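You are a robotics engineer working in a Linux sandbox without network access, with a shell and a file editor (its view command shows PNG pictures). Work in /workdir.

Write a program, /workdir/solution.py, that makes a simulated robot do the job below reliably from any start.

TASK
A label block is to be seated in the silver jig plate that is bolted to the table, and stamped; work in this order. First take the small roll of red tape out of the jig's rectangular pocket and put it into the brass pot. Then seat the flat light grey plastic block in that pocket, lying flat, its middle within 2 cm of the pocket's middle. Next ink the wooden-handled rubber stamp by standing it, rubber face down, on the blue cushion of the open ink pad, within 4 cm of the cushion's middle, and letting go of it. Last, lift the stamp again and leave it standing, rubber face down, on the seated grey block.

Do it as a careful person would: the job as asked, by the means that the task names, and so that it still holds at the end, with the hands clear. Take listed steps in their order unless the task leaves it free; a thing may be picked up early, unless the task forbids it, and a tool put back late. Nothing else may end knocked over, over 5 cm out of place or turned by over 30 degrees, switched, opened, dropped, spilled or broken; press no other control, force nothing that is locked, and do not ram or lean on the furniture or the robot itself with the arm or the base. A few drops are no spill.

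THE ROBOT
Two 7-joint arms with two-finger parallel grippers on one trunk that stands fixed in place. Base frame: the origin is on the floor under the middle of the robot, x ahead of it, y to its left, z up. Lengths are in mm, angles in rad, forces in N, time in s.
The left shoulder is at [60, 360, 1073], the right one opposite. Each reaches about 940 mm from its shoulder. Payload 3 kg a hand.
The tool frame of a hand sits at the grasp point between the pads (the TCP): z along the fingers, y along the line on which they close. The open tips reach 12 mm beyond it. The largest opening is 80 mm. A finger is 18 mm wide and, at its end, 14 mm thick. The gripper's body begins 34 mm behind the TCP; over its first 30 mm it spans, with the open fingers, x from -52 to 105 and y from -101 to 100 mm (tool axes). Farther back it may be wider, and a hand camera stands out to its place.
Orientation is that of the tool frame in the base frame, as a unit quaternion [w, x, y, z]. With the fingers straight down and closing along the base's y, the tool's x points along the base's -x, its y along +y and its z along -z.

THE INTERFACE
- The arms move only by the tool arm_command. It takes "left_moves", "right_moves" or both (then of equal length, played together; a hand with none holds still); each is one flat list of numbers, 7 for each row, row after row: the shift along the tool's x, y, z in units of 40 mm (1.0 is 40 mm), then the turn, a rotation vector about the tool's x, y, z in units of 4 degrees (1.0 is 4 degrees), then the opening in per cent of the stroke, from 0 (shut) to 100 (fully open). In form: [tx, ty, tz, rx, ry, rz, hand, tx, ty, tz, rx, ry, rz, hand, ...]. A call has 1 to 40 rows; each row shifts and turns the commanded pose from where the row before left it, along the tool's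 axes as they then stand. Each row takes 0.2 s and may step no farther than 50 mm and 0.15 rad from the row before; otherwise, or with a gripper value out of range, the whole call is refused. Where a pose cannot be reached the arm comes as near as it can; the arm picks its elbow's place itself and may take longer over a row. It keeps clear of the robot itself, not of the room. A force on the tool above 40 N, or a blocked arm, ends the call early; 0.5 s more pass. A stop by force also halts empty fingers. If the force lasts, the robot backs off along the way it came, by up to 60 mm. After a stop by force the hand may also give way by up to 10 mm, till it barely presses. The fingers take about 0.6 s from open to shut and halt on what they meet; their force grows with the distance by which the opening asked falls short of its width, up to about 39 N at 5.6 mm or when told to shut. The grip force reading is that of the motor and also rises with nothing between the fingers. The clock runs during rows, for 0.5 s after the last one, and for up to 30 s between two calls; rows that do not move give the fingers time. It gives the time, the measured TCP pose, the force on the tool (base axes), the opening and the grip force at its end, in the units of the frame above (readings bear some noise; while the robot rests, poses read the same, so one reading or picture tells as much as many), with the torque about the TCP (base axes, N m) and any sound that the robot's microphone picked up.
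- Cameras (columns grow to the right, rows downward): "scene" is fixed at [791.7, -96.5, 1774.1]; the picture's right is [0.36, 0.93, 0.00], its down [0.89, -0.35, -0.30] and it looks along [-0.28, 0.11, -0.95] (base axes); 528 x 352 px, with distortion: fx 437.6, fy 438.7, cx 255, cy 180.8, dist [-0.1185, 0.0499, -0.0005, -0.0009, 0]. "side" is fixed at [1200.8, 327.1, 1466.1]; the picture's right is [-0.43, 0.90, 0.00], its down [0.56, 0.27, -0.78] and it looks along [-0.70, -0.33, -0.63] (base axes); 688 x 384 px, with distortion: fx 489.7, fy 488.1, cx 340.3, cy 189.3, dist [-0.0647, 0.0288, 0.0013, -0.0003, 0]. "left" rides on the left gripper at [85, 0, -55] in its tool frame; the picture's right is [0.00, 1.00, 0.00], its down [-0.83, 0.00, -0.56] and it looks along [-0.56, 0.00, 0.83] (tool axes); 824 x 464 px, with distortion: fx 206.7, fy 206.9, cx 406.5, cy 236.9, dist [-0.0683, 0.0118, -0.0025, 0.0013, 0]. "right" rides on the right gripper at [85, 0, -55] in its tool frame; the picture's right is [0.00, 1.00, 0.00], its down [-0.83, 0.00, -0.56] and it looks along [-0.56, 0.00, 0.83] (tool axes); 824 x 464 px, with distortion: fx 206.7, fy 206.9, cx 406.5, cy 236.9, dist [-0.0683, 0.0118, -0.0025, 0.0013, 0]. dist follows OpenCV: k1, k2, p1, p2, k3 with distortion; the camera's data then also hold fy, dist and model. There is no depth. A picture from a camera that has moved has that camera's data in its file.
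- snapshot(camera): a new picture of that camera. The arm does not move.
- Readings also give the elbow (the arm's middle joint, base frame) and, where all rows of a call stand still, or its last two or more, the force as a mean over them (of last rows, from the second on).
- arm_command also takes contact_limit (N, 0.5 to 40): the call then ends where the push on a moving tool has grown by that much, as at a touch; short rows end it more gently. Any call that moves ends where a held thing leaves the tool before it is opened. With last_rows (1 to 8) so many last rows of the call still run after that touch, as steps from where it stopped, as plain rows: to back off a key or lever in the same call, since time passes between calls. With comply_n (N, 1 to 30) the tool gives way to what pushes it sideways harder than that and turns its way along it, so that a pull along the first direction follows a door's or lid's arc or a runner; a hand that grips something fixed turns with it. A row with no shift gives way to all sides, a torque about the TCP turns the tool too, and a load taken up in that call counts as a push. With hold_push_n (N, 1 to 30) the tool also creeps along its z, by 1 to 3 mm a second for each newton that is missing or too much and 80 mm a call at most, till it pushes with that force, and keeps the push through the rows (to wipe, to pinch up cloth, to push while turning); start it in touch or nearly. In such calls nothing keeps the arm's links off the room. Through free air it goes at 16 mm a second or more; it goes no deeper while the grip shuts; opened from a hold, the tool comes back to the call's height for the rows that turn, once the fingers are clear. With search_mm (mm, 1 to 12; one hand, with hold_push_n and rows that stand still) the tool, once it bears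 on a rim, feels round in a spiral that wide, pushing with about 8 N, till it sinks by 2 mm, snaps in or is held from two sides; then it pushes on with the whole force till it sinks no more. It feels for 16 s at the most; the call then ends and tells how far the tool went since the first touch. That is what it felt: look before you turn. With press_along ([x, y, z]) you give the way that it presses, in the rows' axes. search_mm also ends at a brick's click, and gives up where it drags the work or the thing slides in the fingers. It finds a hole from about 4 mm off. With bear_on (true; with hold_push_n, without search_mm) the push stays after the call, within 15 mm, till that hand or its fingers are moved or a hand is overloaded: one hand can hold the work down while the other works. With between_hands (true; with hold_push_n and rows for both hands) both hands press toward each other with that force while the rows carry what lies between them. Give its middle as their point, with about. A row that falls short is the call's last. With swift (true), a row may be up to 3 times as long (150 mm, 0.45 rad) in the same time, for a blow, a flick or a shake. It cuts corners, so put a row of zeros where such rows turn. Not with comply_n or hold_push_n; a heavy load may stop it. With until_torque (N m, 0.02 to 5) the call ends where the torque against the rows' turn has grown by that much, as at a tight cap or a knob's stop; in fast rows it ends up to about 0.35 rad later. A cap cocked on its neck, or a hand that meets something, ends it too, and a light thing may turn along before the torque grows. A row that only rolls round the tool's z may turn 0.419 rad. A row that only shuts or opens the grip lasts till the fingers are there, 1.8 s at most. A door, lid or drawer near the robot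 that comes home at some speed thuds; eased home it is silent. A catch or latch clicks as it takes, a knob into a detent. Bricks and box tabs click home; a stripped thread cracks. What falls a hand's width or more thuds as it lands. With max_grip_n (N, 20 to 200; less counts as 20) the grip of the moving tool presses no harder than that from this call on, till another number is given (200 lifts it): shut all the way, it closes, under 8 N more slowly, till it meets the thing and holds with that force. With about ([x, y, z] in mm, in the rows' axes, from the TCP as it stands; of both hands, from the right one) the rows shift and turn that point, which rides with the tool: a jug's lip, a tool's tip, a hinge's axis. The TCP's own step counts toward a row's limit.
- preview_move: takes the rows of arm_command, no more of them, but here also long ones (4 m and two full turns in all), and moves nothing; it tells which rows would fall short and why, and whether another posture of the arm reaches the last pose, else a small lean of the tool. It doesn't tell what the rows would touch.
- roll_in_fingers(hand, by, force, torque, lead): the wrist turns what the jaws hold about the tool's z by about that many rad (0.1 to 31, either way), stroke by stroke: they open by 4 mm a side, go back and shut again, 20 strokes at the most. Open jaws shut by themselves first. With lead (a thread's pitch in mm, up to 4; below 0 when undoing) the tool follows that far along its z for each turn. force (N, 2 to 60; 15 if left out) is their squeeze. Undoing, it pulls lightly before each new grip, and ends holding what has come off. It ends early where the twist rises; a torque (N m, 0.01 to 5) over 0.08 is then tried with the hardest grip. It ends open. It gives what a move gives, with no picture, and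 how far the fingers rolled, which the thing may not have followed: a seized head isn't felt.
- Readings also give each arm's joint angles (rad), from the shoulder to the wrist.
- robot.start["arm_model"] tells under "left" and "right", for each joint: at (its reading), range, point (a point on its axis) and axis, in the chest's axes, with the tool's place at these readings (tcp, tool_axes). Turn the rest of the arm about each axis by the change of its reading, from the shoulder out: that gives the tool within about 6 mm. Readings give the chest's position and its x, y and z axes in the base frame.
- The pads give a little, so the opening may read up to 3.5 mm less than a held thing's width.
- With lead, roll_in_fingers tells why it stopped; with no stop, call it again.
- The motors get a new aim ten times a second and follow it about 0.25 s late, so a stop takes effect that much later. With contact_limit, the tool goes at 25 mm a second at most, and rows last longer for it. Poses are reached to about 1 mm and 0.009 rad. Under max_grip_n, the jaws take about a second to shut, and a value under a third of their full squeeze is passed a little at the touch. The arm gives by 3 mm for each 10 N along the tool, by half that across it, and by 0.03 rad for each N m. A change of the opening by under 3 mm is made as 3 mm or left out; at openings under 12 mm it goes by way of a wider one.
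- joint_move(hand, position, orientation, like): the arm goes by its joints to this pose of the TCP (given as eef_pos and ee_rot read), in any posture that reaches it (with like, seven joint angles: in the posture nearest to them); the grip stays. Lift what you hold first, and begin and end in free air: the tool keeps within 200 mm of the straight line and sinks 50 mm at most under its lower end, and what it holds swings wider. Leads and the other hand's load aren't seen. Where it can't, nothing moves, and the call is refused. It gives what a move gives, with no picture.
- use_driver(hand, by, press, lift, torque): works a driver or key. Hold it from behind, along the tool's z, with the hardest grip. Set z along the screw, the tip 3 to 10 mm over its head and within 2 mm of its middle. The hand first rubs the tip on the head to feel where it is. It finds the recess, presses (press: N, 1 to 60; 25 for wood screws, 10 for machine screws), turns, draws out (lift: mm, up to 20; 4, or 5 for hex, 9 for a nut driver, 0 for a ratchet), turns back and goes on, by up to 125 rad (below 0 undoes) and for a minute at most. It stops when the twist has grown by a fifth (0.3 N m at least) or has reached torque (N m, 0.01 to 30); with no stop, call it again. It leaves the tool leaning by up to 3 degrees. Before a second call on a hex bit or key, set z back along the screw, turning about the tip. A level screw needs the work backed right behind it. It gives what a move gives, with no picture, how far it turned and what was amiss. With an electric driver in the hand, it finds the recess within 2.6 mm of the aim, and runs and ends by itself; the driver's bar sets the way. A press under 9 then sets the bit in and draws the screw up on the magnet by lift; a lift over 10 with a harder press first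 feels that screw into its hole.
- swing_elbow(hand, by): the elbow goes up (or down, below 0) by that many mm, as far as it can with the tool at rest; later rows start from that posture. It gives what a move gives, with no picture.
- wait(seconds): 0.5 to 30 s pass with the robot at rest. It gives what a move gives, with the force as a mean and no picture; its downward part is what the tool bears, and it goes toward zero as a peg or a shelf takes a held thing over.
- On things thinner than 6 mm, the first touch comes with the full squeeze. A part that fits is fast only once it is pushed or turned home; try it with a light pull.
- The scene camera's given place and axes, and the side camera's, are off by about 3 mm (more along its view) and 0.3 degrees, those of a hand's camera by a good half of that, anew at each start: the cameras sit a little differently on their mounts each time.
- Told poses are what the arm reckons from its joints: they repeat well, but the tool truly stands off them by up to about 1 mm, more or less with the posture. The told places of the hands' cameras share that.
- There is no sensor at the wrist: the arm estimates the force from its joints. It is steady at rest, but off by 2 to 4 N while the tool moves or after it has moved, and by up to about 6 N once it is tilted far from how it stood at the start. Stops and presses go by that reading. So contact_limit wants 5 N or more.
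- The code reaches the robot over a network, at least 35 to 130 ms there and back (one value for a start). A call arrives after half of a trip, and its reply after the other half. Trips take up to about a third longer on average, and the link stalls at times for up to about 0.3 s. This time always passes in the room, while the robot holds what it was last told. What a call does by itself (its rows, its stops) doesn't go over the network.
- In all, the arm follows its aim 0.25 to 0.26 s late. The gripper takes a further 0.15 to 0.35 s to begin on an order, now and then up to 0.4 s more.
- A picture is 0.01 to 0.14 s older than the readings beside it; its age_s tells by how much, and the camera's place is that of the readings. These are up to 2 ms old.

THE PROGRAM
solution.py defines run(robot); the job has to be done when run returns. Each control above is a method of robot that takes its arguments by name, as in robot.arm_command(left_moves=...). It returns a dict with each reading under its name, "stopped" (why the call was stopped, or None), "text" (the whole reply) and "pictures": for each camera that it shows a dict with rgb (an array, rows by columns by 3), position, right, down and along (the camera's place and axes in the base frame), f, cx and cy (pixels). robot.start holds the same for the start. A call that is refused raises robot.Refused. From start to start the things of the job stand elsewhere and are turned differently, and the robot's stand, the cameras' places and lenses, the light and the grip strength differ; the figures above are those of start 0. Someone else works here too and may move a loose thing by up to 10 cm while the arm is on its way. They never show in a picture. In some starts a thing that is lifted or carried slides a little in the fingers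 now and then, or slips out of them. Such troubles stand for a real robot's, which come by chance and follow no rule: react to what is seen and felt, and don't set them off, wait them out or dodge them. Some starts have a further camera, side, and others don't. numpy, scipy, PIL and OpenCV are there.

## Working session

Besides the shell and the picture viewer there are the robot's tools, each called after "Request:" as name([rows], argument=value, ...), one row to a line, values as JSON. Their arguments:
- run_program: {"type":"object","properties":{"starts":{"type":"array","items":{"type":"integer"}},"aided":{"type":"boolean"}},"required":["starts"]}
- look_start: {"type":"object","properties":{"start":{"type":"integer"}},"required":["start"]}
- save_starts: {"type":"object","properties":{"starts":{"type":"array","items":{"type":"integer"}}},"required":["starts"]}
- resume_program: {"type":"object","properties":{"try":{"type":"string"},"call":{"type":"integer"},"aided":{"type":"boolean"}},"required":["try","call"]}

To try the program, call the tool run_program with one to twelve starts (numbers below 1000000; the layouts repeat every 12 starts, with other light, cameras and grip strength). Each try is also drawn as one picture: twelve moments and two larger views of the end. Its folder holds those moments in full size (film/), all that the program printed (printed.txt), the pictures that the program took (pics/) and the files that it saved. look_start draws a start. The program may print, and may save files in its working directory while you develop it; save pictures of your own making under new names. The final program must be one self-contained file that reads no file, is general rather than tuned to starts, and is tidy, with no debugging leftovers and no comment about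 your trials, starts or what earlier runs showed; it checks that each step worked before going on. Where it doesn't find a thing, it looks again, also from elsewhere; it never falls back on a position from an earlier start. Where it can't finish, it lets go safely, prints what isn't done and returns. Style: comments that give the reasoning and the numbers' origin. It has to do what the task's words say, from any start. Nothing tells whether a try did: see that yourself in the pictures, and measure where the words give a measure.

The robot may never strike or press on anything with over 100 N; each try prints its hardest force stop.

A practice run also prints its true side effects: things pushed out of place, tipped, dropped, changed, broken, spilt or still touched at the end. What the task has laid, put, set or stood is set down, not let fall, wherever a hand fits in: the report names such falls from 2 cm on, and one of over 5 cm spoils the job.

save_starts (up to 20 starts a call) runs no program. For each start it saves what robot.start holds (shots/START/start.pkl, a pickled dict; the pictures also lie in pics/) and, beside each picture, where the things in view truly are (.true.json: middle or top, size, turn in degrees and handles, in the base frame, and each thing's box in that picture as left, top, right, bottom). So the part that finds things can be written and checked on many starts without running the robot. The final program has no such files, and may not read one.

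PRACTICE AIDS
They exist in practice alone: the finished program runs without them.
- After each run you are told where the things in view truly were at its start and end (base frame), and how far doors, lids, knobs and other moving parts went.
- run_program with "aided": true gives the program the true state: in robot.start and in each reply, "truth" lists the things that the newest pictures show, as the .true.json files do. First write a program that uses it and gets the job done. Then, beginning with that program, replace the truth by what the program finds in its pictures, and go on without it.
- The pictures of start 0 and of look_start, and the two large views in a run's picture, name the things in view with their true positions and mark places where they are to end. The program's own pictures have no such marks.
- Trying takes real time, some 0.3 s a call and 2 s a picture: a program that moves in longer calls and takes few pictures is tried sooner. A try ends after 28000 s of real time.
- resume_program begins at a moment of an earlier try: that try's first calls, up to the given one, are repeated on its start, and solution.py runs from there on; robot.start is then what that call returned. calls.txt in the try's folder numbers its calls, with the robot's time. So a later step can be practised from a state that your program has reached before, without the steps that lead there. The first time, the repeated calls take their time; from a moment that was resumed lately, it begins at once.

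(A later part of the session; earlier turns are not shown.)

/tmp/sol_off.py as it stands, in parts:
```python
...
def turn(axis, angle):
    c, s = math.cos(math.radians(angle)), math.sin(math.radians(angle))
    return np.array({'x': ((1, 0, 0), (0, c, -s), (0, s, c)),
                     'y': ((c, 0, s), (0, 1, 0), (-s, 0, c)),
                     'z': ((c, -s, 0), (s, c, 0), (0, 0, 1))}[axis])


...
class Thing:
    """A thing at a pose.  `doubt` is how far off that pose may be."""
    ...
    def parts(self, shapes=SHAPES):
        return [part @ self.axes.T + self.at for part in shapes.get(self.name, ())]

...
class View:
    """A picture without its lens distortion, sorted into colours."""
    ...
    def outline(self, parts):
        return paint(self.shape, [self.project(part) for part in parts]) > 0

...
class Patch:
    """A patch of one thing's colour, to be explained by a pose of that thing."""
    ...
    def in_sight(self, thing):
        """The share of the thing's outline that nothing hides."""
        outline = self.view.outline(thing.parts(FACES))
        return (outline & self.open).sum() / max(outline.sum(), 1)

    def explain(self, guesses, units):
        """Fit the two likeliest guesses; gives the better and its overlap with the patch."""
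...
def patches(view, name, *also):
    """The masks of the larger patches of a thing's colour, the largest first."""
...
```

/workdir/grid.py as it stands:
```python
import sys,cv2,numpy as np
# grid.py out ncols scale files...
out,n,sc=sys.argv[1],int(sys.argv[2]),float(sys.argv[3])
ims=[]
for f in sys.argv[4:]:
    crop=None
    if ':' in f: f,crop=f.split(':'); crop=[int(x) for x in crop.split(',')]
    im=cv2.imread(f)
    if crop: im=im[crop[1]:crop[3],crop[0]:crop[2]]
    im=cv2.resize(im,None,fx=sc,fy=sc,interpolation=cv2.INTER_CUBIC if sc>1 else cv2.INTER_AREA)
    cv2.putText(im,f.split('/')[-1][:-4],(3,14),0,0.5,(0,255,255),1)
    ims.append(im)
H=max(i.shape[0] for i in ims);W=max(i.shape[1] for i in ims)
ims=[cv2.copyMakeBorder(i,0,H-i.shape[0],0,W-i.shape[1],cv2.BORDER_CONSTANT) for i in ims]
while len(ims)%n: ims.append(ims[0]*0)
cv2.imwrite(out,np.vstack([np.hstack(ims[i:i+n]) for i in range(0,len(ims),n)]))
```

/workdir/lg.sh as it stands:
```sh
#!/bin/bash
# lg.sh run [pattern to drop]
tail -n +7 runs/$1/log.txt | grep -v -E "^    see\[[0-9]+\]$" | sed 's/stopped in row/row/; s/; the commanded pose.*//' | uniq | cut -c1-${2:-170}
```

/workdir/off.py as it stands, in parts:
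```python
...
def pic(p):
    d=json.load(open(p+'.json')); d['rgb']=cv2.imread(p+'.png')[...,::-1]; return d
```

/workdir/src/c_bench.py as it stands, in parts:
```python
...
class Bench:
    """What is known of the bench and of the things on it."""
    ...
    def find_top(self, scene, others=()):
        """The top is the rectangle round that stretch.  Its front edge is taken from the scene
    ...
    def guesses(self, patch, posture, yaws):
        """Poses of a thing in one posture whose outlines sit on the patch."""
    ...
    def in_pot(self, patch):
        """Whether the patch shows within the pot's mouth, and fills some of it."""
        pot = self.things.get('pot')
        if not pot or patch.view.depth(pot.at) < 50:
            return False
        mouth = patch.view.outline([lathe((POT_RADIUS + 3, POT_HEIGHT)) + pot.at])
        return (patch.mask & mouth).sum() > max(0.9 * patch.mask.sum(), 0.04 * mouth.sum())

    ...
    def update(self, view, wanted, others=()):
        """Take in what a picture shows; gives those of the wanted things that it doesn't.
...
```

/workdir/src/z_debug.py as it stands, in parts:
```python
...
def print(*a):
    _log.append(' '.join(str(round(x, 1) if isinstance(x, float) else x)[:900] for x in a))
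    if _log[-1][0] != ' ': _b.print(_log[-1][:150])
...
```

```bash
cd /workdir; cat src/f_job.py
```

```text
# ---------------------------------------------------------------- the job

class Job:
    def __init__(self, robot):
        self.robot, self.bench = robot, Bench()
        self.things = self.bench.things
        self.arms = [Arm(robot, 'right'), Arm(robot, 'left')]
        self.busy = None  # the arm that is out over the bench
        self.seated = self.inked = False

    # -- getting about and looking

    def travel(self, arm, poses):
        """Bring one arm to the first of these poses, in a posture that is good for the others too.

        The other arm is put out of the way first.  Along straight paths the elbow drifts,
        so an empty hand that would end up awkwardly rises and goes by its joints instead.
        """
        if self.busy is not arm:
            self.retire()
        self.busy = arm
        path, all_round = route(arm, self.bench, poses, spare=float(not arm.held)), self.bench.all_round()
        if not arm.held and not (path and arm.drift(path, all_round) < max(abs(arm.joints[2]) + 0.1, 0.8)):
            joints = arm.posture_for(poses, all_round)
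            if joints is None:
                arm.fail(poses[0], 'no posture leads there')
            stopped = arm.send(arm.rows(paths(arm, self.bench, arm.aloft(arm.pose))[0], 45.0, 7.0))
            if arm.pose[2] < 1060:
                arm.fail(poses[0], stopped or 'it cannot rise')
            arm.swing(arm.aloft(poses[0]), joints)
            path = route(arm, self.bench, poses)
        if not path:
            arm.fail(poses[0], 'no way leads there')
        arm.preview(path + poses[1:2])
        arm.move(*path)

    def retire(self):
        """The busy arm goes off to its own side, above the cabinet and out of the scene camera's way."""
        if self.busy:
            arm, inward = self.busy, self.bench.inward
            place = arm.shoulder + 400 * heading(inward + 42 * arm.sign)
            self.travel(arm, [arm.wound(pose_at((place[0], place[1], 1150.0), inward + 20 * arm.sign))])
            self.busy = None

    def scene(self):
        return View(self.robot.snapshot(camera='scene')['pictures']['scene'])

    def begin(self):
        """Get the arms out of the picture, then chart the bench."""
        self.bench.find_top(self.scene())
        for self.busy in self.arms:
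            self.retire()
        views = [self.scene()] + [arm.view() for arm in self.arms]
        self.bench.find_top(views[0], views[1:])
        self.bench.update(views[0], NAMES)
        self.bench.chart_fixtures(views, [arm.shoulder for arm in self.arms])

    def survey(self):
        """Find the things anew; what the scene camera misses, the hands look for."""
        self.retire()
        bench = self.bench
        wanted = [name for name in NAMES if name not in self.things or name in self.loose()]
        missing = bench.update(self.scene(), wanted)
        left = heading(bench.inward + 90)
        middle = bench.edge - left * (bench.edge @ left) + 130 * heading(bench.inward)
        places = [self.things[name].at for name in (*missing, 'pot', 'jig') if name in self.things]
        for place in places + [middle + offset * left for offset in (0, 250, -250, 500, -500)]:
            if missing and on_map(bench.top, place):
                with contextlib.suppress(Setback):
                    missing = bench.update(self.view_from_above((*place[:2], TABLE), 240.0).view(), missing)
        if missing:
            raise Setback(f'the {" and the ".join(missing)} cannot be found')

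    def loose(self):
        """The things that have still to be watched."""
        return ['pad', 'pot', 'tape', 'stamp'] + ['block'] * (not self.seated)

    def look(self, arm, *wanted):
        """Refresh what the hand's camera shows.  What is wanted and not there
        may have been moved, so it is looked for by the scene camera and from higher up."""
        view = arm.view()
        others = ['pad', 'pot', 'stamp'] + ['tape'] * (not self.bench.tape_in_pot())
        if arm.held:
            others = [name for name in others if name != arm.held.name]
            arm.check_hold(view)
        missing = self.bench.update(view, wanted, others)
        if missing:
            missing = self.bench.update(self.scene(), missing)
        if missing and arm.slack(shifted(arm.pose, 70 * UP)) > 5:
            arm.move(shifted(arm.pose, 70 * UP))
            view = arm.view()
            missing = self.bench.update(view, missing)
        if missing:
            raise Setback(f'the {" and the ".join(missing)} is not where it was')
        return view

    def choose(self, options, gap, but=(), arms=None, lift=0.0, then=lambda pose, note: []):
        """The cheapest option that an arm gets down to from `lift` above it, and on from,
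        as a plan: (arm, poses, note), the poses being above it, at it, and what follows."""
        obstacles, all_round, options = self.bench.obstacles(but), self.bench.all_round(), list(options)
        found = [(cost, arm, pose, note) for arm in arms or self.arms
                 for cost, pose, note in ranked(arm, arm.pose, options, gap, obstacles, spread=40.0)]
        for _, arm, pose, note in sorted(found, key=cost_of)[:30]:
            poses = [shifted(pose, lift * UP), pose, *then(pose, note)]
            if (route(arm, self.bench, poses) if arm.held else arm.posture_for(poses, all_round)) is not None:
                return arm, poses, note
        raise Setback('no pose of a hand is free and in reach')

    def view_from_above(self, point, height=190.0):
        """Bring a camera over a point; gives its arm."""
        arm, poses, _ = self.choose(views_from_above(point + height * UP), STROKE)
        self.travel(arm, poses)
        return arm

    def hover_over(self, plan, *needed):
        """Go above the planned pose and look; plan anew till the plan holds at close range."""
        arm, poses, note = plan()
        for _ in range(4):
            self.travel(arm, poses)
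            self.look(arm, *needed)
            last, (arm, poses, note) = arm, plan()
            change = poses[0] - arm.pose
            if (arm is last and np.linalg.norm(change[:3]) < 20 and np.abs(change[3:]).max() < 10
                    and route(arm, self.bench, poses)):
                arm.move(poses[0])
                return arm, poses[1], note
        raise Setback('things do not stay where they are')

    # -- the tape and the stamp: picking up and setting down

    def beneath(self, point):
        """The flat things in or on which a point is."""
        return [key for key, size in (('jig', JIG), ('pad', CUSHION), ('block', BLOCK))
                if self.things[key].covers(point, size)]

    def plan_transfer(self, name, grips, places, target):
        """The best (arm, poses, hold) for a grip after which there is also a place, or None."""
        thing = self.things[name]
        here = self.bench.obstacles(but=[name, *self.beneath(thing.at)])
        there = self.bench.obstacles(but=[name, *target])
        plans, best = [], np.inf
        for arm in self.arms:
            for cost, pose, held in ranked(arm, arm.pose, grips(thing), STROKE, here, spread=np.inf):
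                if cost > best + 10:
                    break
                for extra, end, _ in ranked(arm, pose, places(held), letting_go(held), there)[:4]:
                    best = min(best, cost + extra)
                    plans.append((cost + extra, arm, pose, held, end))
        all_round = self.bench.all_round()
        for _, arm, pose, held, end in sorted(plans, key=cost_of)[:80]:
            above = shifted(pose, HOVER * UP)
            poses = [above, pose, above, shifted(end, HOVER * UP), end]
            if arm.posture_for(poses, all_round) is not None:
                return arm, poses, held
        return None

    def spots_toward(self, name, goal):
        """(cost, place) of bare places on the way to a goal, from which one arm can go on to it."""
        def stretch(arm, point, limit):  # 800 mm is the reach with a hand nearly upright, 880 leaning
            distance = apart(arm.shoulder, point)
            return 0.1 * max(distance - limit + 100, 0) + 100 * (distance > limit)

        start = self.things[name].at
        spots = [(0.05 * (apart(spot, start) + apart(spot, goal))
                  + min(stretch(arm, spot, 850) + stretch(arm, goal, 800 if name == 'tape' else 880)
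                        for arm in self.arms), spot) for spot in self.bench.free_spots(name)]
        return sorted(spots, key=cost_of)[:40]

    def transfer(self, name, goal, places):
        """Take the tape or the stamp a step toward its goal.

        Where it can't go there in one grip (the tape lies flat, or no arm
        reaches both ends) it is stood on a bare place on the way.
        """
        def plan():
            thing, at = self.things[name], self.things[goal].at
            spots = self.spots_toward(name, at)
            if name == 'tape':
                grips = grips_on_flat_tape if thing.upright else grips_on_standing_tape
                ways = [(places, [goal])] * (not thing.upright)
                ways.append((lambda held: places_on_edge(held, spots), []))
            else:
                grips = grips_on_standing_stamp if thing.upright else grips_on_lying_stamp
                ways = [(places, self.beneath(at)), (lambda held: places_on_bench(held, spots), [])]
            for way, target in ways:
                found = self.plan_transfer(name, grips, way, target)
                if found:
                    return found[0], found[1], (found[2], way, target)
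            raise Setback(f'no hand can take the {name} on')

        arm, pose, (held, way, target) = self.hover_over(plan, name)
        self.pick(arm, pose, held)
        self.set_down(arm, way, target)
        self.look(arm, name)

    def pick(self, arm, pose, held):
        arm.set_gap(STROKE if grip_width(held) > 25 else 60.0)
        if arm.feel(pose, 10.0):
            arm.fail(pose, f'it met something on its way down to the {held.name}')
        arm.set_gap(0.0)
        if abs(arm.gap - grip_width(held)) > 6:
            arm.set_gap(STROKE)
            raise Setback(f'the fingers did not close on the {held.name}')
        arm.held = held
        arm.move(shifted(arm.pose, 20 * UP), step=10.0)

    def set_down(self, arm, places, target):
        name = arm.held.name
        # Over the pot the tape has to clear the rim; elsewhere it is kept close to where it goes.
        height = POT_HEIGHT + 12 if 'pot' in target else 25.0
        needed = [key for key in target if key in ('pot', 'pad')]

        def plan():
            return self.choose(places(arm.held), letting_go(arm.held), [name, *target], [arm], height)

        for _ in range(3):
            _, pose, _ = self.hover_over(plan, *needed)
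            arm.feel(shifted(pose, -6 * UP))
            if arm.pose[2] < pose[2] + 7:
                break
            arm.shunned.append(pose)
            arm.move(shifted(pose, height * UP), step=15.0)
        else:
            raise Setback(f'the {name} catches on something on its way down')
        held, arm.held = arm.held, None
        self.things[name] = in_room(held, arm.pose)
        self.things[name].doubt = 8.0
        arm.set_gap(arm.gap + 7 if 'pot' in target else letting_go(held))
        arm.move(shifted(arm.pose, max(height, HOVER) * UP), step=15.0)

    # -- the block

    def ways_into_pocket(self):
        """(cost, hand, poses) for laying the block in, from before the jig or from behind it.

        A slope of 45 degrees lets it down most gently; the wrist's stop or the bench may ask for more.
        """
        jig, obstacles = self.things['jig'], self.bench.obstacles(but=['block'], with_top=True)
        forward = self.bench.inward + wrap(jig.yaw + 90 - self.bench.inward, 180)
        for arm, side, about, slope in itertools.product(self.arms, (1, -1), (0, 180), (45, 54, 62)):
            hand = Scoop(arm, side, forward + about, slope)
            # The pocket is 4 mm wider than the block: its far edge goes down 3.5 mm from the wall.
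            poses = hand.laying(jig.at + POCKET[2] * UP - 1.5 * hand.forward)
            if (min(obstacles.clearance(placed(HAND, pose)) for pose in poses) > 5
                    and arm.posture_for(poses, obstacles) is not None):
                yield (about / 6 + slope - 45 + 10 * (side != arm.sign)
                       + max(40 - arm.slack(poses[0]), 0)), hand, poses

    def slides_to(self, goal, obstacles):
        """The first leg of a free way for the block: straight, or else along the edge first.  Or None."""
        block, left = self.things['block'], heading(self.bench.inward + 90)
        corner = Thing('block', block.at + left * ((goal.at - block.at) @ left), goal.axes)
        face = lattice(np.linspace(-60, 60, 9), np.linspace(-40, 40, 5), [0.0])

        def room(start, end):
            return [obstacles.clearance(face @ turn('z', start.yaw + share * wrap(end.yaw - start.yaw)).T
                                        + (start.at + share * (end.at - start.at)) * (1, 1, 0))
                    for share in np.linspace(0, 1, 9)]

        for legs in ([block, goal], [block, corner, goal]):
            rooms = [value for start, end in zip(legs, legs[1:]) for value in room(start, end)]
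            if rooms[-1] > 0 and min(rooms) >= min(rooms[0], 10) - CELL - 0.5:  # no tighter than it lies now
                return max(12 - rooms[-1], 0) + 10 * len(legs), legs[1]
        return None

    def station(self):
        """Where on the front edge the block is to overhang, so that one arm gets it from there into the
        pocket.  Gives where to slide it next, and the hand and its poses for laying it."""
        bench, block = self.bench, self.things['block']
        obstacles, all_round = bench.obstacles(but=['block']), bench.all_round()
        axes = turn('z', block.yaw + wrap(bench.inward + 90 - block.yaw, 180))
        foot = block.at + heading(bench.inward) * (BLOCK[1] / 2 - Scoop.OVERHANG - bench.from_edge(block.at))
        foot[2] = TABLE
        ways, options = list(self.ways_into_pocket()), []
        for offset in range(-400, 410, 10):
            goal = Thing('block', foot + offset * heading(bench.inward + 90), axes)
            leg = on_map(bench.top, goal.at + 60 * heading(bench.inward)) and self.slides_to(goal, obstacles)
            for cost, hand, laying in ways if leg else []:
                arm = hand.arm
                taking = Scoop(arm, hand.side, bench.inward, 25).taking(goal.at)
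                slack = min(arm.slack(pose) for pose in taking)
                if slack > 15 and obstacles.clearance(placed(hand_points(40), taking[4])) > MARGIN:
                    options.append((cost + leg[0] + 0.1 * abs(offset) + 0.2 * max(80 - slack, 0)
                                    + 60 * sum(apart(taking[0], pose) < 40 for pose in arm.shunned),
                                    leg[1], hand, laying, taking))
        for _, goal, hand, laying, taking in sorted(options, key=cost_of)[:60]:
            if hand.arm.posture_for(taking + laying, all_round) is not None:
                return goal, hand, laying
        raise Setback('the block has no free way to the edge')

    def press(self, goal, spot, angles=range(0, 360, 30)):
        """Bring both fingertips down on the block, so that they can go on with it to a goal.
        Gives the arm, and its pose for the block at the goal."""
        def plan():
            block, obstacles = self.things['block'], self.bench.obstacles(but=['block', 'jig'])
            options = []
            for cost, pose, gap in presses_on(block, spot, angles):
                change = hand_for(in_hand(block, pose), goal.at, goal.axes) - pose
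                change[3] = wrap(change[3])
                if min(obstacles.clearance(placed(hand_points(gap), pose + share * change))
                       for share in np.linspace(0, 1, 6)) > MARGIN:
                    options.append((cost, pose, (gap, change)))
            return self.choose(options, 40, ['block', 'jig'], lift=HOVER, then=lambda pose, note: [pose + note[1]])

        arm, pose, (gap, change) = self.hover_over(plan, 'block')
        arm.set_gap(gap)
        arm.move(shifted(pose, 25 * UP))
        if not arm.feel(pose_at((*pose[:2], min(pose[2], pose[2] + change[2]) - 5), *pose[3:])):
            raise Setback('the fingers did not meet the block')
        return arm, pose + change

    def rub(self, arm, *poses):
        """Go through the poses on the level while pressing down with 6 N: the pads
        hold the block better than the bench or the jig does, so it goes along."""
        poses = [pose_at((*pose[:2], arm.pose[2]), *pose[3:]) for pose in poses]
        stopped = arm.send(arm.rows(poses, 5.0, 3.0), hold_push_n=6.0, press_along=(-UP @ axes_of(arm.pose)).tolist())
        if stopped:
            arm.fail(poses[-1], stopped)

    def bring_block_to_edge(self):
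        """The block is as wide as the hand opens and too flat to take from above,
        so it is drawn over the bench's edge to be taken by its faces."""
        bench = self.bench
        for _ in range(8):
            block = self.things['block']
            above = block.at + max(30 - bench.from_edge(block.at), 0) * heading(bench.inward)
            view = self.look(self.view_from_above(above), 'block')
            block = self.things['block']
            if apart(block.at, above) > 40:  # it has been moved, and is seen aslant
                continue
            if not bench.fit_edge(view, block.at, 200.0, 25.0) and bench.from_edge(block.at) < 60:
                raise Setback('the edge of the bench is not in sight')
            goal, hand, laying = self.station()
            change = goal.at - block.at
            if (abs(bench.from_edge(block.at) + Scoop.OVERHANG - BLOCK[1] / 2) < 3
                    and np.linalg.norm(change) < 12 and abs(wrap(goal.yaw - block.yaw)) < 3):
                return hand, laying
            # The fingers press on the half that stays on the bench.
            arm, end = self.press(goal, (0.0, 8 * np.sign(goal.axes[:, 1] @ heading(bench.inward))))
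            self.rub(arm, end)
            arm.move(shifted(arm.pose, 30 * UP), step=15.0)
            self.things['block'] = Thing('block', goal.at, goal.axes, doubt=15.0)
        raise Setback('the block does not follow the fingers')

    def scoop(self, arm, side, laying):
        """Take the overhanging block by its faces.  The fingers slope by 25 degrees, which keeps
        the wrist above the bench; the lower one tips the block up to that slope before they shut."""
        block = self.things['block']
        hand = Scoop(arm, side, self.bench.inward + wrap(block.yaw + 90 - self.bench.inward, 180), 25)
        above, beside, before, under, grip, away = taking = hand.taking(block.at)
        arm.set_gap(40.0)
        self.travel(arm, taking + laying)
        arm.preview([beside, before, under, grip, away])
        arm.move(beside, before, step=20.0)
        taken = not arm.feel(under, 8.0) and not arm.feel(grip, 10.0)
        if taken:
            arm.set_gap(0.0)
            taken = abs(arm.gap - BLOCK[2]) < 4
        if not taken:
            arm.set_gap(40.0)
            arm.move(*[under] * (arm.pose[2] > under[2] + 8), before, beside, above, step=8.0)
            raise Setback('the fingers did not get hold of the block')
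        arm.held = Thing('block', (0, BLOCK[2] / 2, TIP - Scoop.BITE + BLOCK[1] / 2), turn('x', 90))
        arm.move(away, step=10.0)

    def lay(self, arm, poses):
        _, down, *arc, out, away = poses
        self.travel(arm, poses)
        arm.feel(shifted(down, -5 * UP))
        arm.held = None
        arm.set_gap(48.0)
        for pose in arc:
            arm.feel(pose)
        arm.move(shifted(arm.pose, (out - arc[-1])[:3]), step=4.0)
        arm.move(away, step=20.0)

    def fetch_block(self):
        jig = self.things['jig']
        if jig.doubt > 8:
            self.look(self.view_from_above(jig.at), 'jig')
        hand, laying = self.bring_block_to_edge()
        self.scoop(hand.arm, hand.side, laying)
        self.lay(hand.arm, laying)
        self.things['block'] = self.pocket(self.things['block'])

    def pocket(self, block):
        """The block's pose when seated."""
        jig = self.things['jig']
        return Thing('block', jig.at + POCKET[2] * UP, turn('z', block.yaw + wrap(jig.yaw - block.yaw, 180)), 15.0)

    def settle_block(self):
        """Slide the block that lies on the jig till it sinks into the pocket, and feel that it has:
        the fingertips stand near opposite corners, and on the rim it would be 5 mm higher."""
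        self.look(self.view_from_above(self.things['jig'].at), 'block')
        if not self.things['jig'].covers(self.things['block'].at, JIG):
            return
        goal = self.pocket(self.things['block'])
        arm, end = self.press(goal, (0.0, 0.0), (60, 120, 240, 300))
        if arm.pose[2] > end[2] + 2:
            self.rub(arm, end)
        if arm.pose[2] > end[2] + 2:
            self.rub(arm, *[end + [*goal.axes @ (x, y, 0), twist, 0, 0] for x, y, twist in
                            ((0, 4, 0), (4, 4, 2), (4, -4, -2), (-4, -4, 2), (-4, 4, -2), (0, 0, 0))])
        self.seated = arm.pose[2] < end[2] + 2
        arm.move(shifted(arm.pose, 30 * UP), step=15.0)
        self.things['block'] = goal

    # -- the whole

    def stands_on(self, base, size):
        """Whether the stamp stands there with its rubber, 32 mm wide, inside the edges."""
        stamp, base = self.things.get('stamp'), self.things.get(base)
        return bool(stamp and base and stamp.upright and base.covers(stamp.at, size, -14))

    def still_to_do(self):
        steps = (('putting the tape into the pot', self.bench.tape_in_pot()),
                 ('seating the block in the jig', self.seated),
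                 ('inking the stamp', self.inked),
                 ('standing the stamp on the block', self.seated and self.stands_on('block', BLOCK)))
        return [name for name, done in steps if not done]

    def step(self):
        """Do the next thing that is still to do."""
        things = self.things
        if not self.bench.tape_in_pot():
            self.transfer('tape', 'pot', lambda held: places_in_pot(held, things['pot']))
        elif not self.seated and not things['jig'].covers(things['block'].at, JIG):
            self.fetch_block()
        elif not self.seated:
            self.settle_block()
        elif not self.inked:
            self.transfer('stamp', 'pad', lambda held: places_on_face(held, things['pad'], CUSHION))
            self.inked = self.stands_on('pad', CUSHION)
        else:
            self.transfer('stamp', 'block', lambda held: places_on_face(held, things['block'], BLOCK))

    def put_away(self, arm):
        """Set down what a hand still holds: the block where it came from, the others on a bare place."""
        name = arm.held.name
        if name == 'block':
            hand = Scoop(arm, 1 if arm.pose[5] < 0 else -1, self.bench.inward, 45)
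            self.lay(arm, hand.laying(self.things['block'].at + Scoop.OVERHANG * hand.forward))
        else:
            spots = sorted(((0.05 * apart(spot, arm.pose), spot) for spot in self.bench.free_spots(name)), key=cost_of)
            places = places_on_edge if name == 'tape' else places_on_bench
            self.set_down(arm, lambda held: places(held, spots[:40]), [])

    def back_off(self):
        """After a setback: set down what is still held, lift the hand clear and open it."""
        arm = self.busy
        if not arm:
            return
        for _ in range(2):
            if arm.held:
                with contextlib.suppress(Setback):
                    self.put_away(arm)
        if arm.held:  # no plan is left: straight down till it rests on something
            arm.send(arm.rows([pose_at((*arm.pose[:2], TABLE), *arm.pose[3:])], 4.0, 2.0), contact_limit=6.0)
            arm.held = None
            arm.set_gap(min(arm.gap + 15, STROKE))
        along = axes_of(arm.pose)[:, 2]
        out = shifted(arm.pose, -25 * along * (along[2] > -0.8))  # fingers that lie low may be under something
        arm.send(arm.rows([out, shifted(out, 60 * UP)], 15.0, 7.0))
        arm.set_gap(STROKE)


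def run(robot):
    job, unsure = Job(robot), True
    for _ in range(30):  # the job has seven steps; the rest is for setbacks
        try:
            if unsure:
                job.back_off()
                if not job.bench.fixtures:
                    job.begin()
                job.survey()
                if not job.still_to_do():
                    break
            job.step()
            unsure = not job.still_to_do()  # the end is checked on a fresh look, with the hands away
        except Setback as setback:
            print(f'Trying again, since {setback}.')
            unsure = True
    else:
        with contextlib.suppress(Setback):
            job.back_off()
    with contextlib.suppress(Setback):
        job.retire()
    left = job.still_to_do()
    print(f'Not done: {"; ".join(left)}.' if left else 'All done.')
```

```bash
cd /workdir; cat src/z_debug.py dev/x_jig.py off.py build.py ed.py; cat t_plan.py
```

```text
# ======================= debug only
import time as _time, pickle as _pickle, builtins as _b
np.set_printoptions(precision=1, suppress=True, linewidth=220)
_TN = {'tape': 'insulating tape', 'pot': 'brass oil pot', 'block': 'plastic test coupon', 'jig': 'pocket of the coupon jig', 'stamp': 'rubber stamp', 'pad': 'ink pad'}
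_S = {'truth': [], 'n': 0, 't': 0, 'pics': []}
def _true(name):
    for t in _S['truth'] or []:
        if t['name'] == _TN[name] and (('top' in t) == (name in ('jig', 'pad'))): return t
class _Robot:
    def __init__(s, robot): s.r = robot; s.start = robot.start; s.Refused = robot.Refused; _S['truth'] = robot.start.get('truth')
    def __getattr__(s, k):
        f = getattr(s.r, k)
        def g(**kw):
            r = f(**kw); _S['n'] += 1; _S['t'] = r.get('time_s', _S['t'])
            if k == 'snapshot':
                _S['truth'] = r.get('truth'); _S['pic'] = r['pictures'][kw['camera']]
                _S['pics'].append((_S['n'], kw['camera'], _S['pic']['position'], {n: _true(n) for n in _TN}))
                for n in _TN:
                    t = _true(n)
                    if t:
                        c = np.array(t.get('centre', t.get('top'))); o = _S.get(n)
                        if o is None or np.linalg.norm(o - c) > 1.5: print(f"      true {n} {c} yaw {t['yaw']:.0f} tilt {t.get('tilt', 0):.0f}  [{_S['n']}]"); _S[n] = c
            if k == 'joint_move': print(f"      hop {kw['hand']} off {np.degrees(np.abs(np.array(r[kw['hand'] + '_joint angles']) - kw['like']).max()):.0f}")
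            if r.get('stopped') and 'as much as was asked' not in r['stopped']: print('      STOP', _S['n'], r['stopped'])
            if k == 'arm_command' and 'sound' in r['text'].lower(): print('      SOUND', _S['n'], [l for l in r['text'].split('\n') if 'sound' in l.lower()])
            return r
        return g
_update = Bench.update
def _upd(self, view, wanted, others=()):
    old = dict(self.things); found = _update(self, view, wanted, others); out = ''
    for n in NAMES:
        th = self.things.get(n)
        if th is not None and th is not old.get(n):
            t = _true(n); out += f' | {n}'
            if t:
                c = np.array(t.get('centre', t.get('top'))); mid = th.at + th.axes @ [0, 0, 39 if n == 'stamp' else 0]
                out += f" e{(mid - c)[:2]}" + (f" {wrap(th.yaw - t['yaw'], 180):.1f}d" if n not in ('pot', 'tape') else '')
            else: out += f' {th.at} {th.yaw:.0f}'
            out += f" ±{th.doubt:.0f}" + ('' if th.upright else ' LYING')
    print(f"    see[{_S['n']}]{out}", *(['MISSING', found] if found else []))
    return found
Bench.update = _upd
def _trace(cls, name):
    f = getattr(cls, name)
    def g(self, *a, **k):
        print(f"  > {name} [{_S['n']}] t={_S['t']:.0f}", *[x.side if isinstance(x, Arm) else x for x in a if isinstance(x, (str, np.ndarray, Arm, int))], *([a[1][1]] if name == 'lay' else [a[0].at, a[0].yaw] if name == 'press' else []))
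        return f(self, *a, **k)
    setattr(cls, name, g)
for _n in ('transfer', 'pick', 'set_down', 'press', 'scoop', 'lay', 'settle_block', 'survey', 'put_away'): _trace(Job, _n)
_ch = Arm.check_hold
def _check(self, view):
    h0 = self.held; _ch(self, view); h = self.held; t = _true(h.name); th = in_room(h, self.pose)
    e = th.at + th.axes @ [0, 0, 39 if h.name == 'stamp' else 0] - t['centre'] if t else None
    print(f"    hold {h.name}", f"moved {h.at - h0.at} {np.degrees(np.arcsin((h.axes @ h0.axes.T)[0, 2])):.1f}d" if h is not h0 else '', f"err {e} tilt {np.degrees(np.arccos(min(abs(th.axes[2, 2]), 1))):.0f} true {t and t['tilt']}")
Arm.check_hold = _check
_feel = Arm.feel
def _f(self, pose, force=6.0):
    r = _feel(self, pose, force)
    if r: print(f"    touch [{_S['n']}] short by {self.pose[:3] - pose[:3]}")
    return r
Arm.feel = _f
_move = Arm.move
def _m(self, *poses, **k):
    q = self.chain.follow(self.joints, [self.pose, *poses], Obstacles([(0, np.zeros(GRID.shape[:2]))])) if len(poses) > 4 else None
    _move(self, *poses, **k)
    if q is not None and np.abs(q - self.joints).max() > 0.2: print('      MODEL', np.degrees(q).round(), np.degrees(self.joints).round())
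Arm.move = _m
_rub = Job.rub
def _r(self, arm, *poses):
    _rub(self, arm, *poses); print(f"    rubbed dz {arm.pose[2] - poses[-1][2]:.1f}")
Job.rub = _r
_log = []
def print(*a):
    _log.append(' '.join(str(round(x, 1) if isinstance(x, float) else x)[:900] for x in a))
    if _log[-1][0] != ' ': _b.print(_log[-1][:150])
_run = run
def run(robot):
    try: _run(_Robot(robot))
    except Exception:
        import traceback; print(traceback.format_exc()[-900:])
    print('END t', _S['t'], 'calls', _S['n'], 'cpu', round(_time.process_time()))
    open('log.txt', 'w').write('\n'.join(_log) + '\n'); _pickle.dump(_S['pics'], open('pics.pkl', 'wb'))

def _exp(robot):
    job = Job(robot); job.begin(); job.survey()
    while not job.bench.tape_in_pot(): job.step()
    jig = job.things['jig']
    job.look(job.view_from_above(jig.at), 'jig'); jig = job.things['jig']
    out = []
    def shot(arm):
        arm.view(); t = _true('block')
        out.append((_S['pic'], arm.pose, arm.gap, jig.at, jig.yaw, t)); _pickle.dump(out, open('jig.pkl', 'wb'))
        job.things['block'] = Thing('block', (*t['centre'][:2], t['centre'][2] - 6), turn('z', t['yaw']), 5.0)
    shot(job.busy)
    hand, laying = job.bring_block_to_edge(); job.scoop(hand.arm, hand.side, laying)
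    rng = np.random.default_rng(int(robot.start['right_eef_pos'][0] * 10))
    job.lay(hand.arm, [shifted(p, 9 * hand.forward + [0, 0, 4]) for p in laying])
    look = job.look; job.look = lambda arm, *w: shot(arm)
    shot(job.view_from_above(jig.at))
    for dx, dy, da in ((0, 14, 0), (12, 12, 6), (-10, 18, -12), (22, -6, 20), (-14, -16, 4), (0, -32, -8), (40, 5, 3), (8, 5, 2), (0, 0, 0)):
        b = job.things['block']; s = job.pocket(b)
        goal = Thing('block', jig.at + jig.axes @ [dx, dy, 15], turn('z', da) @ s.axes)
        try:
            arm, end = job.press(goal, (0., 0.), (60, 120, 240, 300)); job.rub(arm, end); arm.move(shifted(arm.pose, 30 * UP))
        except Setback as e: print('x', e); job.back_off()
        shot(job.view_from_above(jig.at))
    job.retire()
_run = _exp
import json,cv2,numpy as np,subprocess,importlib,sys
subprocess.run(['python3','build.py','/tmp/sol_off.py']); sys.path.insert(0,'/tmp')
import sol_off as S
def pic(p):
    d=json.load(open(p+'.json')); d['rgb']=cv2.imread(p+'.png')[...,::-1]; return d
import sys,glob
parts=sorted(glob.glob('/workdir/src/[a-m]_*.py'))+sys.argv[2:]
open(sys.argv[1],'w').write(''.join(open(p).read() for p in parts))
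def sub(p,*pairs):
    p='/workdir/src/'+p; s=open(p).read()
    for a,b in pairs:
        assert s.count(a)==1,(p,a,s.count(a)); s=s.replace(a,b)
    open(p,'w').write(s)
def cut(p,a,b,new):
    p='/workdir/src/'+p; s=open(p).read(); i=s.index(a); j=s.index(b,i) if b else len(s); open(p,'w').write(s[:i]+new+s[j:])
# dry run of the planner: kinematics only, beliefs are the truth.  t_plan.py layout[:seed] ...
import sys,time; sys.path.insert(0,'/workdir')
from off import *; import data
from scipy.spatial.transform import Rotation as R
np.set_printoptions(precision=0,suppress=True,linewidth=200)
LOG=[]; VERB='-v' in sys.argv
def say(*a):
    LOG.append(' '.join(str(x) for x in a))
class Fake:
    class Refused(Exception): pass
    def __init__(s,st): s.start=dict(st); s.r=dict(st); s.ch={k:S.Chain(st,k) for k in('left','right')}; s.hops=0; s.rows=0; s.low=99
    def put(s,side,q):
        P,_,T=s.ch[side].frames(q); x,y,z,w=R.from_matrix(T).as_quat()
        s.r={**s.r,side+'_joint angles':q,side+'_eef_pos':P[7],side+'_ee_rot':[w,x,y,z],'stopped':None}
        if s.job.bench.fixtures: s.low=min(s.low,s.ch[side].clearance(q,s.ob))
    def joint_move(s,hand,position,orientation,like):
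        s.hops+=1; s.put(hand,np.array(like)); return s.r
    def preview_move(s,**k): return {'text':'ok'}
    def arm_command(s,**k):
        side='left' if 'left_moves' in k else 'right'; ch=s.ch[side]; q=np.array(s.r[side+'_joint angles'])
        P,_,T=ch.frames(q); p=P[7]; s.r={**s.r,'stopped':None}
        if s.job.bench.fixtures: s.ob=s.job.bench.obstacles(but=['tape','stamp'],with_top=True)
        for row in np.reshape(k[side+'_moves'],(-1,7)):
            assert np.linalg.norm(row[:3])*40<=50 and np.radians(np.linalg.norm(row[3:6])*4)<=0.15,row
            s.rows+=1; p=p+T@row[:3]*40; T=T@R.from_rotvec(row[3:6]*4,degrees=True).as_matrix()
            q2=ch.solve(q,S.pose_of(p,T))
            if q2 is None or (q2<ch.low).any() or (q2>ch.high).any(): say('   FELL SHORT',side,p,None if q2 is None else np.degrees(q2)); break
            q=q2; s.put(side,q)
        s.r={**s.r,side+'_finger_gap':row[6]*0.8 if row[6]>0 else s.width}
        return s.r
def dry(layout,seed):
    LOG.clear(); st=data.start(layout); f=Fake(st); f.width=12
    job=S.Job(f); f.job=job; b=job.bench
    views=[S.View(st['pictures'][k]) for k in('scene','right','left')]
    b.find_top(views[0],views[1:]); T=data.truth_of(layout)
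    b.inward=T['jig'][3]+90; b.edge=b.edge+S.heading(b.inward)*(b.from_edge(T['jig'][:3])-110)
    for n,k,z in(('pad','cushion',780),('jig','jig',780),('block','block',780),('pot','pot',780),('tape','tape',799.5),('stamp','stamp',780)):
        b.things[n]=S.Thing(n,(*T[k][:2],z),S.turn('z',T[k][3]),5)
    job.scene=lambda:None
    for job.busy in job.arms: job.retire()
    ref=f'dev/begin/{layout}'
    import os
    if os.path.exists(ref+'_scene.png'):
        views=[S.View(pic(ref+'_'+k)) for k in('scene','right','left')]; e,i=b.edge,b.inward; b.find_top(views[0],views[1:]); b.edge,b.inward=e,i
    b.chart_fixtures(views,[a.shoulder for a in job.arms])
    if seed:
        rng=np.random.default_rng(seed*12+layout); n=['tape','block','stamp','pot','pad'][seed%5]; th=b.things[n]
        ob=b.obstacles(but=[n])
        for _ in range(300):
            at=th.at+rng.uniform(50,100)*S.heading(rng.uniform(0,360)); at[2]=789.5 if n=='tape' else 780
            new=S.Thing(n,at,S.turn('z',rng.uniform(-25,25))@th.axes,5); pts=S.GRID[S.footprint(new.parts())]+780*S.UP
            if ob.clearance(pts)>5 and S.on_map(b.inside,at)>35: b.things[n]=new; say('moved',n,th.at,at); break
    b.update=lambda *a:[]; b.fit_edge=lambda *a:True
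    for a in job.arms: a.view=lambda:None; a.check_hold=lambda v:None
    def feel(arm,pose,force=6.):
        who=sys._getframe(1).f_code.co_name; touch=who in('set_down','press') or (who=='lay' and arm.held)
        arm.move(S.shifted(pose,5.5*S.UP*bool(touch)),step=20.); return bool(touch)
    S.Arm.feel=feel
    def wrapm(name):
        g=getattr(job,name)
        def h(*a):
            if name=='pick': f.width=S.grip_width(a[2]); say(' pick',a[2].name,a[0].side,a[1])
            if name=='scoop': f.width=12; say(' scoop',a[0].side,a[1],b.things['block'].at)
            if name=='lay': say(' lay',a[1][1],np.degrees(a[0].joints))
            r=g(*a)
            if name=='lay': say('   end',np.degrees(a[0].joints))
            if name=='press': say(' press',r[0].side,r[0].pose,'->',r[1][:4])
            if name=='set_down': say('  down',a[2],a[0].pose)
            return r
        setattr(job,name,h)
    for n in('pick','set_down','scoop','lay','press'): wrapm(n)
    S.print=say; J=S.Job; S.Job=lambda r:job; t0=time.process_time()
    try: S.run(f)
    finally: S.Job=J
    bad=[l for l in LOG if 'again' in l or 'SHORT' in l]
    picks=''.join(l.split()[1][0]+l.split()[2][0].upper()+' ' for l in LOG if l.startswith(' pick'))
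    print(f"{layout}:{seed} {LOG[-1][:40]} {picks} press {sum(l.startswith(' press') for l in LOG)} hops {f.hops} rows {f.rows} link {f.low:.0f} cpu {time.process_time()-t0:.0f} trouble {len(bad)}",LOG[0] if seed else '',*[l[:110] for l in dict.fromkeys(bad)][:2],flush=True)
    if VERB: print('\n'.join(list(dict.fromkeys(LOG))[:40]))
for a in sys.argv[1:]:
    if a[0]!='-': l,_,s=a.partition(':'); dry(int(l),int(s or 0))
```

```bash
cd /workdir; ls runs/015_start0/pics | grep png; cat runs/015_start0/calls.txt | cut -c1-200 | tail -12; echo; ./lg.sh 015_start7 | tail -60
```

```text
000_left.png
000_right.png
000_scene.png
000_side.png
001_scene.png
007_scene.png
008_right.png
009_left.png
010_scene.png
016_right.png
027_right.png
030_right.png
036_right.png
040_right.png
041_scene.png
043_right.png
25 39.2 s snapshot
26 40.5 s arm_command
27 42.7 s arm_command
28 43.9 s arm_command
29 45.2 s arm_command
30 45.3 s snapshot
31 46.1 s preview_move
32 51.1 s arm_command
33 51.2 s snapshot
34 51.7 s snapshot
35 52.7 s arm_command
36 52.8 s snapshot

    see[8] | pad e[-6.2  3.7] 1.3d ±14 | jig e[-3.5  3.4] 0.2d ±12 | block e[-4.2  3.6] 0.2d ±12 | pot e[-3.7  4.6] ±13 | tape e[-2.5  2.9] ±12 | stamp e[-3.6  4.1] 1.8d 
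  > survey [8] t=10
    see[9] | pad e[-6.3  3.7] 0.9d ±14 | pot e[-3.8  4.6] ±13
  > transfer [9] t=10 tape pot
    see[12] | tape e[ 0.1 -0.7] ±5
    see[15] | tape e[ 1.4 -0.7] ±5
  > pick [16] t=26 right [ 706.4 -319.7  811.5    0.    30.     0. ]
  > set_down [20] t=33 right
      true tape [675.  25. 837.] yaw -120 tilt 90  [23]
    hold tape  err [ 0.3 -0.1 -0.7] tilt 90 true 90
    touch [25] short by [-0.5  0.7  5. ]
      true tape [676.  27. 811.] yaw -120 tilt 90  [28]
    see[28] | tape e[1.2 1.2] ±5 LYING
  > transfer [28] t=46 tape pot
    see[33] | tape e[0.6 2.6] ±5 LYING
  > pick [34] t=62 left [ 676.6   29.6  837.  -120.     0.     0. ]
  > set_down [38] t=70 left
      true tape [773.  63. 907.] yaw -120 tilt 90  [41]
    hold tape moved [-0.5  0.   4.8] 0.0d err [ 0.5  2.2 -4.8] tilt 90 true 90
    see[41] | pot e[-1.4 -0.3] ±7
    touch [43] short by [ 0.6 -1.1  1. ]
      true tape [779.  61. 814.] yaw -120 tilt 90  [46]
    see[46] | tape e[-2.4 -1.3] ±6 LYING
    see[51] | jig e[ 0.7 -0.6] -0.0d ±6
    see[55] | block e[ 0.1 -0.6] -0.1d ±6
  > press [55] t=101 [614.6 -54.5 780. ] 89.8
    see[58] | block e[0.1 0.6] -0.5d ±5
    touch [62] short by [1.  0.5 5.4]
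      STOP 63 row 13 (right hand): the force on the tool passed its limit at 40 N (the readings are from after the stop)
robot))
         ~~~~^^^^^^^^^^^^^^^
  File "solution.py", line 1763, in _exp
    hand, laying = job.bring_block_to_edge(); job.scoop(hand.arm, hand.side, laying)
                   ~~~~~~~~~~~~~~~~~~~~~~~^^
  File "solution.py", line 1518, in bring_block_to_edge
    self.rub(arm, end)
    ~~~~~~~~^^^^^^^^^^
  File "solution.py", line 1738, in _r
    _rub(self, arm, *poses); print(f"    rubbed dz {arm.pose[2] - poses[-1][2]:.1f}")
    ~~~~^^^^^^^^^^^^^^^^^^^
  File "solution.py", line 1496, in rub
    arm.fail(poses[-1], stopped)
    ~~~~~~~~^^^^^^^^^^^^^^^^^^^^
  File "solution.py", line 866, in fail
    raise Setback(f'the {self.side} arm does not get through: {reason}')
<run_path>.Setback: the right arm does not get through: row 13 (right hand): the force on the tool passed its limit at 40 N (the readings are from after the stop)

END t 116.6 calls 63 cpu 16
```

```bash
cd /workdir; python3 grid.py /tmp/a.png 2 1 runs/015_start0/pics/036_right.png runs/015_start0/pics/040_right.png runs/015_start0/pics/041_scene.png runs/015_start0/pics/043_right.png; ls runs/015_start7/pics | grep png | tail -8; ls runs/015_start7/film
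```

```text
034_right.png
041_left.png
051_left.png
057_left.png
064_right.png
065_right.png
068_right.png
072_right.png
00_0s.png
01_10s.png
02_13s.png
03_20s.png
04_32s.png
05_46s.png
06_61s.png
07_73s.png
08_91s.png
09_97s.png
10_110s.png
11_117s.png
```

View /tmp/a.png

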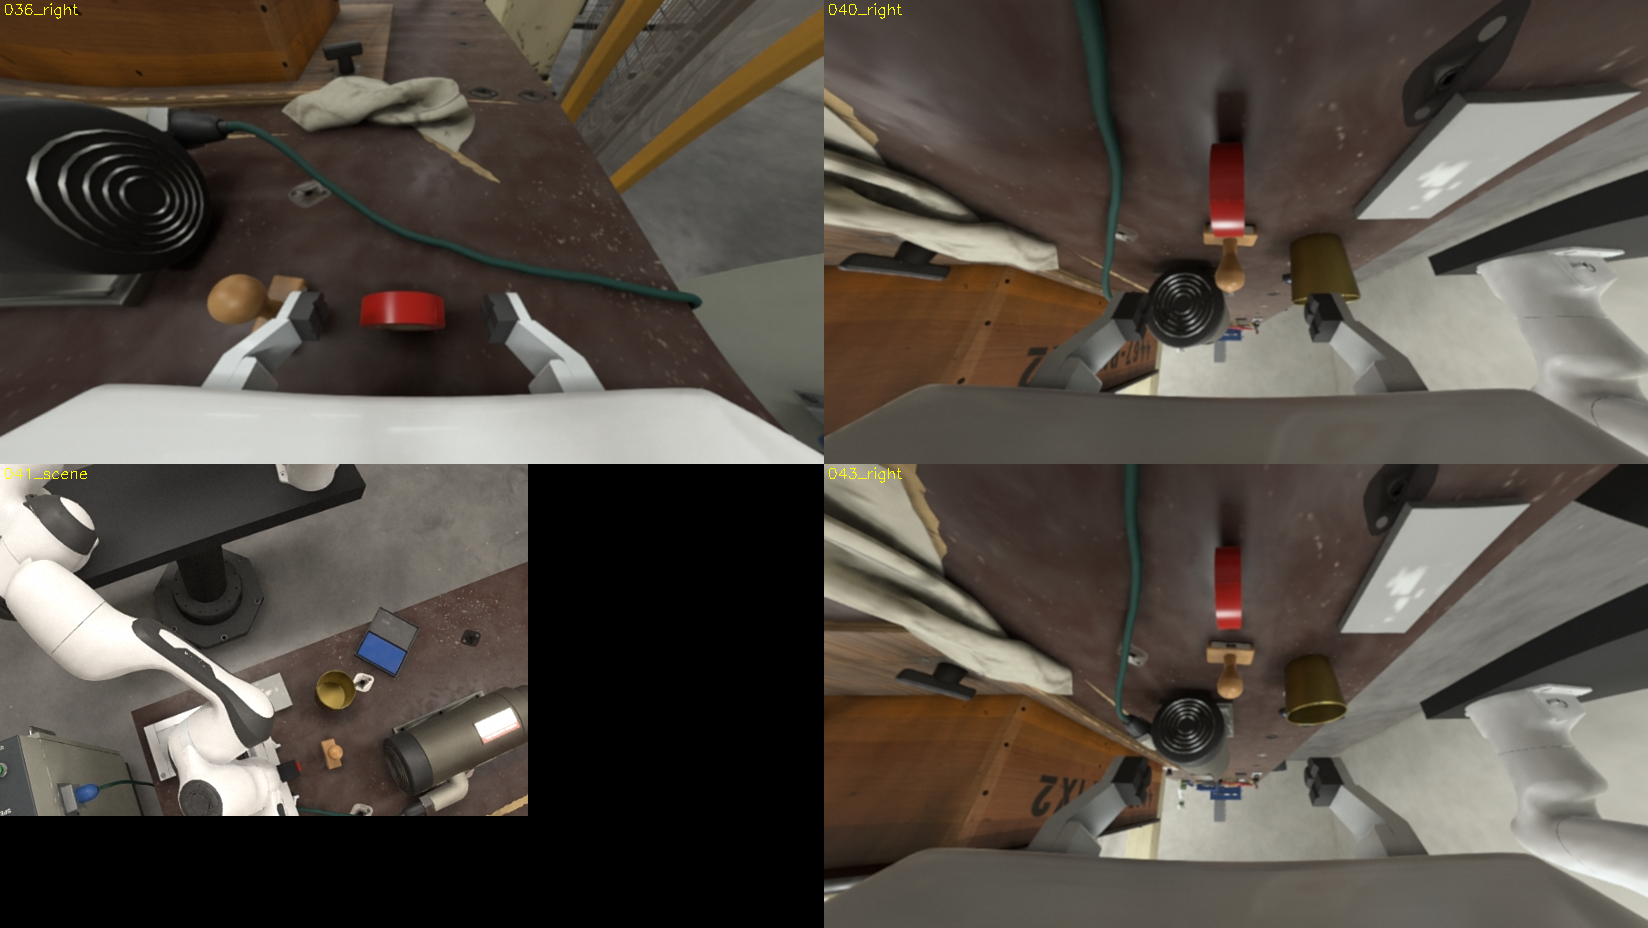

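```bash
cd /workdir; cat > /tmp/t1.py <<'E'
import sys; sys.path.insert(0,'/workdir')
from off import *
np.set_printoptions(precision=1,suppress=True)
R='runs/015_start0/pics/'
b=S.Bench(); vs=[S.View(pic(R+n)) for n in('007_scene','008_right','009_left')]
b.find_top(vs[0],vs[1:]); b.update(vs[0],S.NAMES)
b.things['tape']=S.Thing('tape',(800,-24,811),S.turn('z',0)@S.turn('x',90),5)
for n in('040_right','043_right'):
    v=S.View(pic(R+n)); print(n,v.at,v.axes[2])
    for m in S.patches(v,'tape'):
        p=S.Patch(v,'tape',m); print(' patch',m.sum(),p.middle,b.in_pot(p))
        for posture,yaws in[(np.eye(3),[0]),(S.turn('x',90),range(0,180,20))]:
            g=b.guesses(p,posture,yaws)
            if not g: print('  none'); continue
            e=v.outline(g[0].parts(S.FACES))&p.open
            th,ov=p.explain(g,(6.,6.,10.) if len(yaws)>1 else (6.,6.))
            print('  ',g[0].at,m.sum()/e.sum(),th.at,th.yaw,ov,p.in_sight(th))
E
python3 /tmp/t1.py
```

```text
040_right [ 795.9 -138.4  899.8] [ 0.   0.9 -0.4]
 patch 2974 (np.float64(432.7669804976463), np.float64(209.51882985877606)) False
   [802.9 -13.  789.5] 0.5729146599884415 [803.6   2.9 789.5] 0.0 0.48900308324768754 1.0
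   [801.5 -37.4 811. ] 0.3618885373570212 [801.3 -28.9 811. ] 89.0229104000659 0.8468365302032637 0.9379003063213589
 patch 266 (np.float64(434.3383458646617), np.float64(262.5375939849624)) False
   [805.6  77.9 789.5] 0.27911857292759706 [804.8  81.6 789.5] 0.0 0.3021276595744681 0.5263157894736842
   [803.7  35.8 811. ] 0.1254125412541254 [804.3  92.2 811. ] 88.91737714043404 0.42401960784313725 0.2914622178606477
043_right [ 796.  -138.7  969.5] [ 0.   0.9 -0.4]
 patch 1938 (np.float64(433.70691434468523), np.float64(140.3684210526316)) False
   [801.9 -23.6 789.5] 0.3876 [802.1 -12.1 789.5] 0.0 0.41664761033615366 0.9780549780549781
   [801.2 -37.3 811. ] 0.3706962509563887 [801.1 -27.1 811. ] 89.02944142769358 0.8678651685393258 0.8865105008077544
 patch 355 (np.float64(435.3492957746479), np.float64(188.73521126760562)) False
   [802.6  31.3 789.5] 0.16210045662100456 [825.8 214.3 789.5] 0.0 0.0 0.6042857142857143
   [801.8  11.  811. ] 0.13508371385083714 [803.9  20.6 811. ] 84.97542107427992 0.3712984054669704 0.5880281690140845
```

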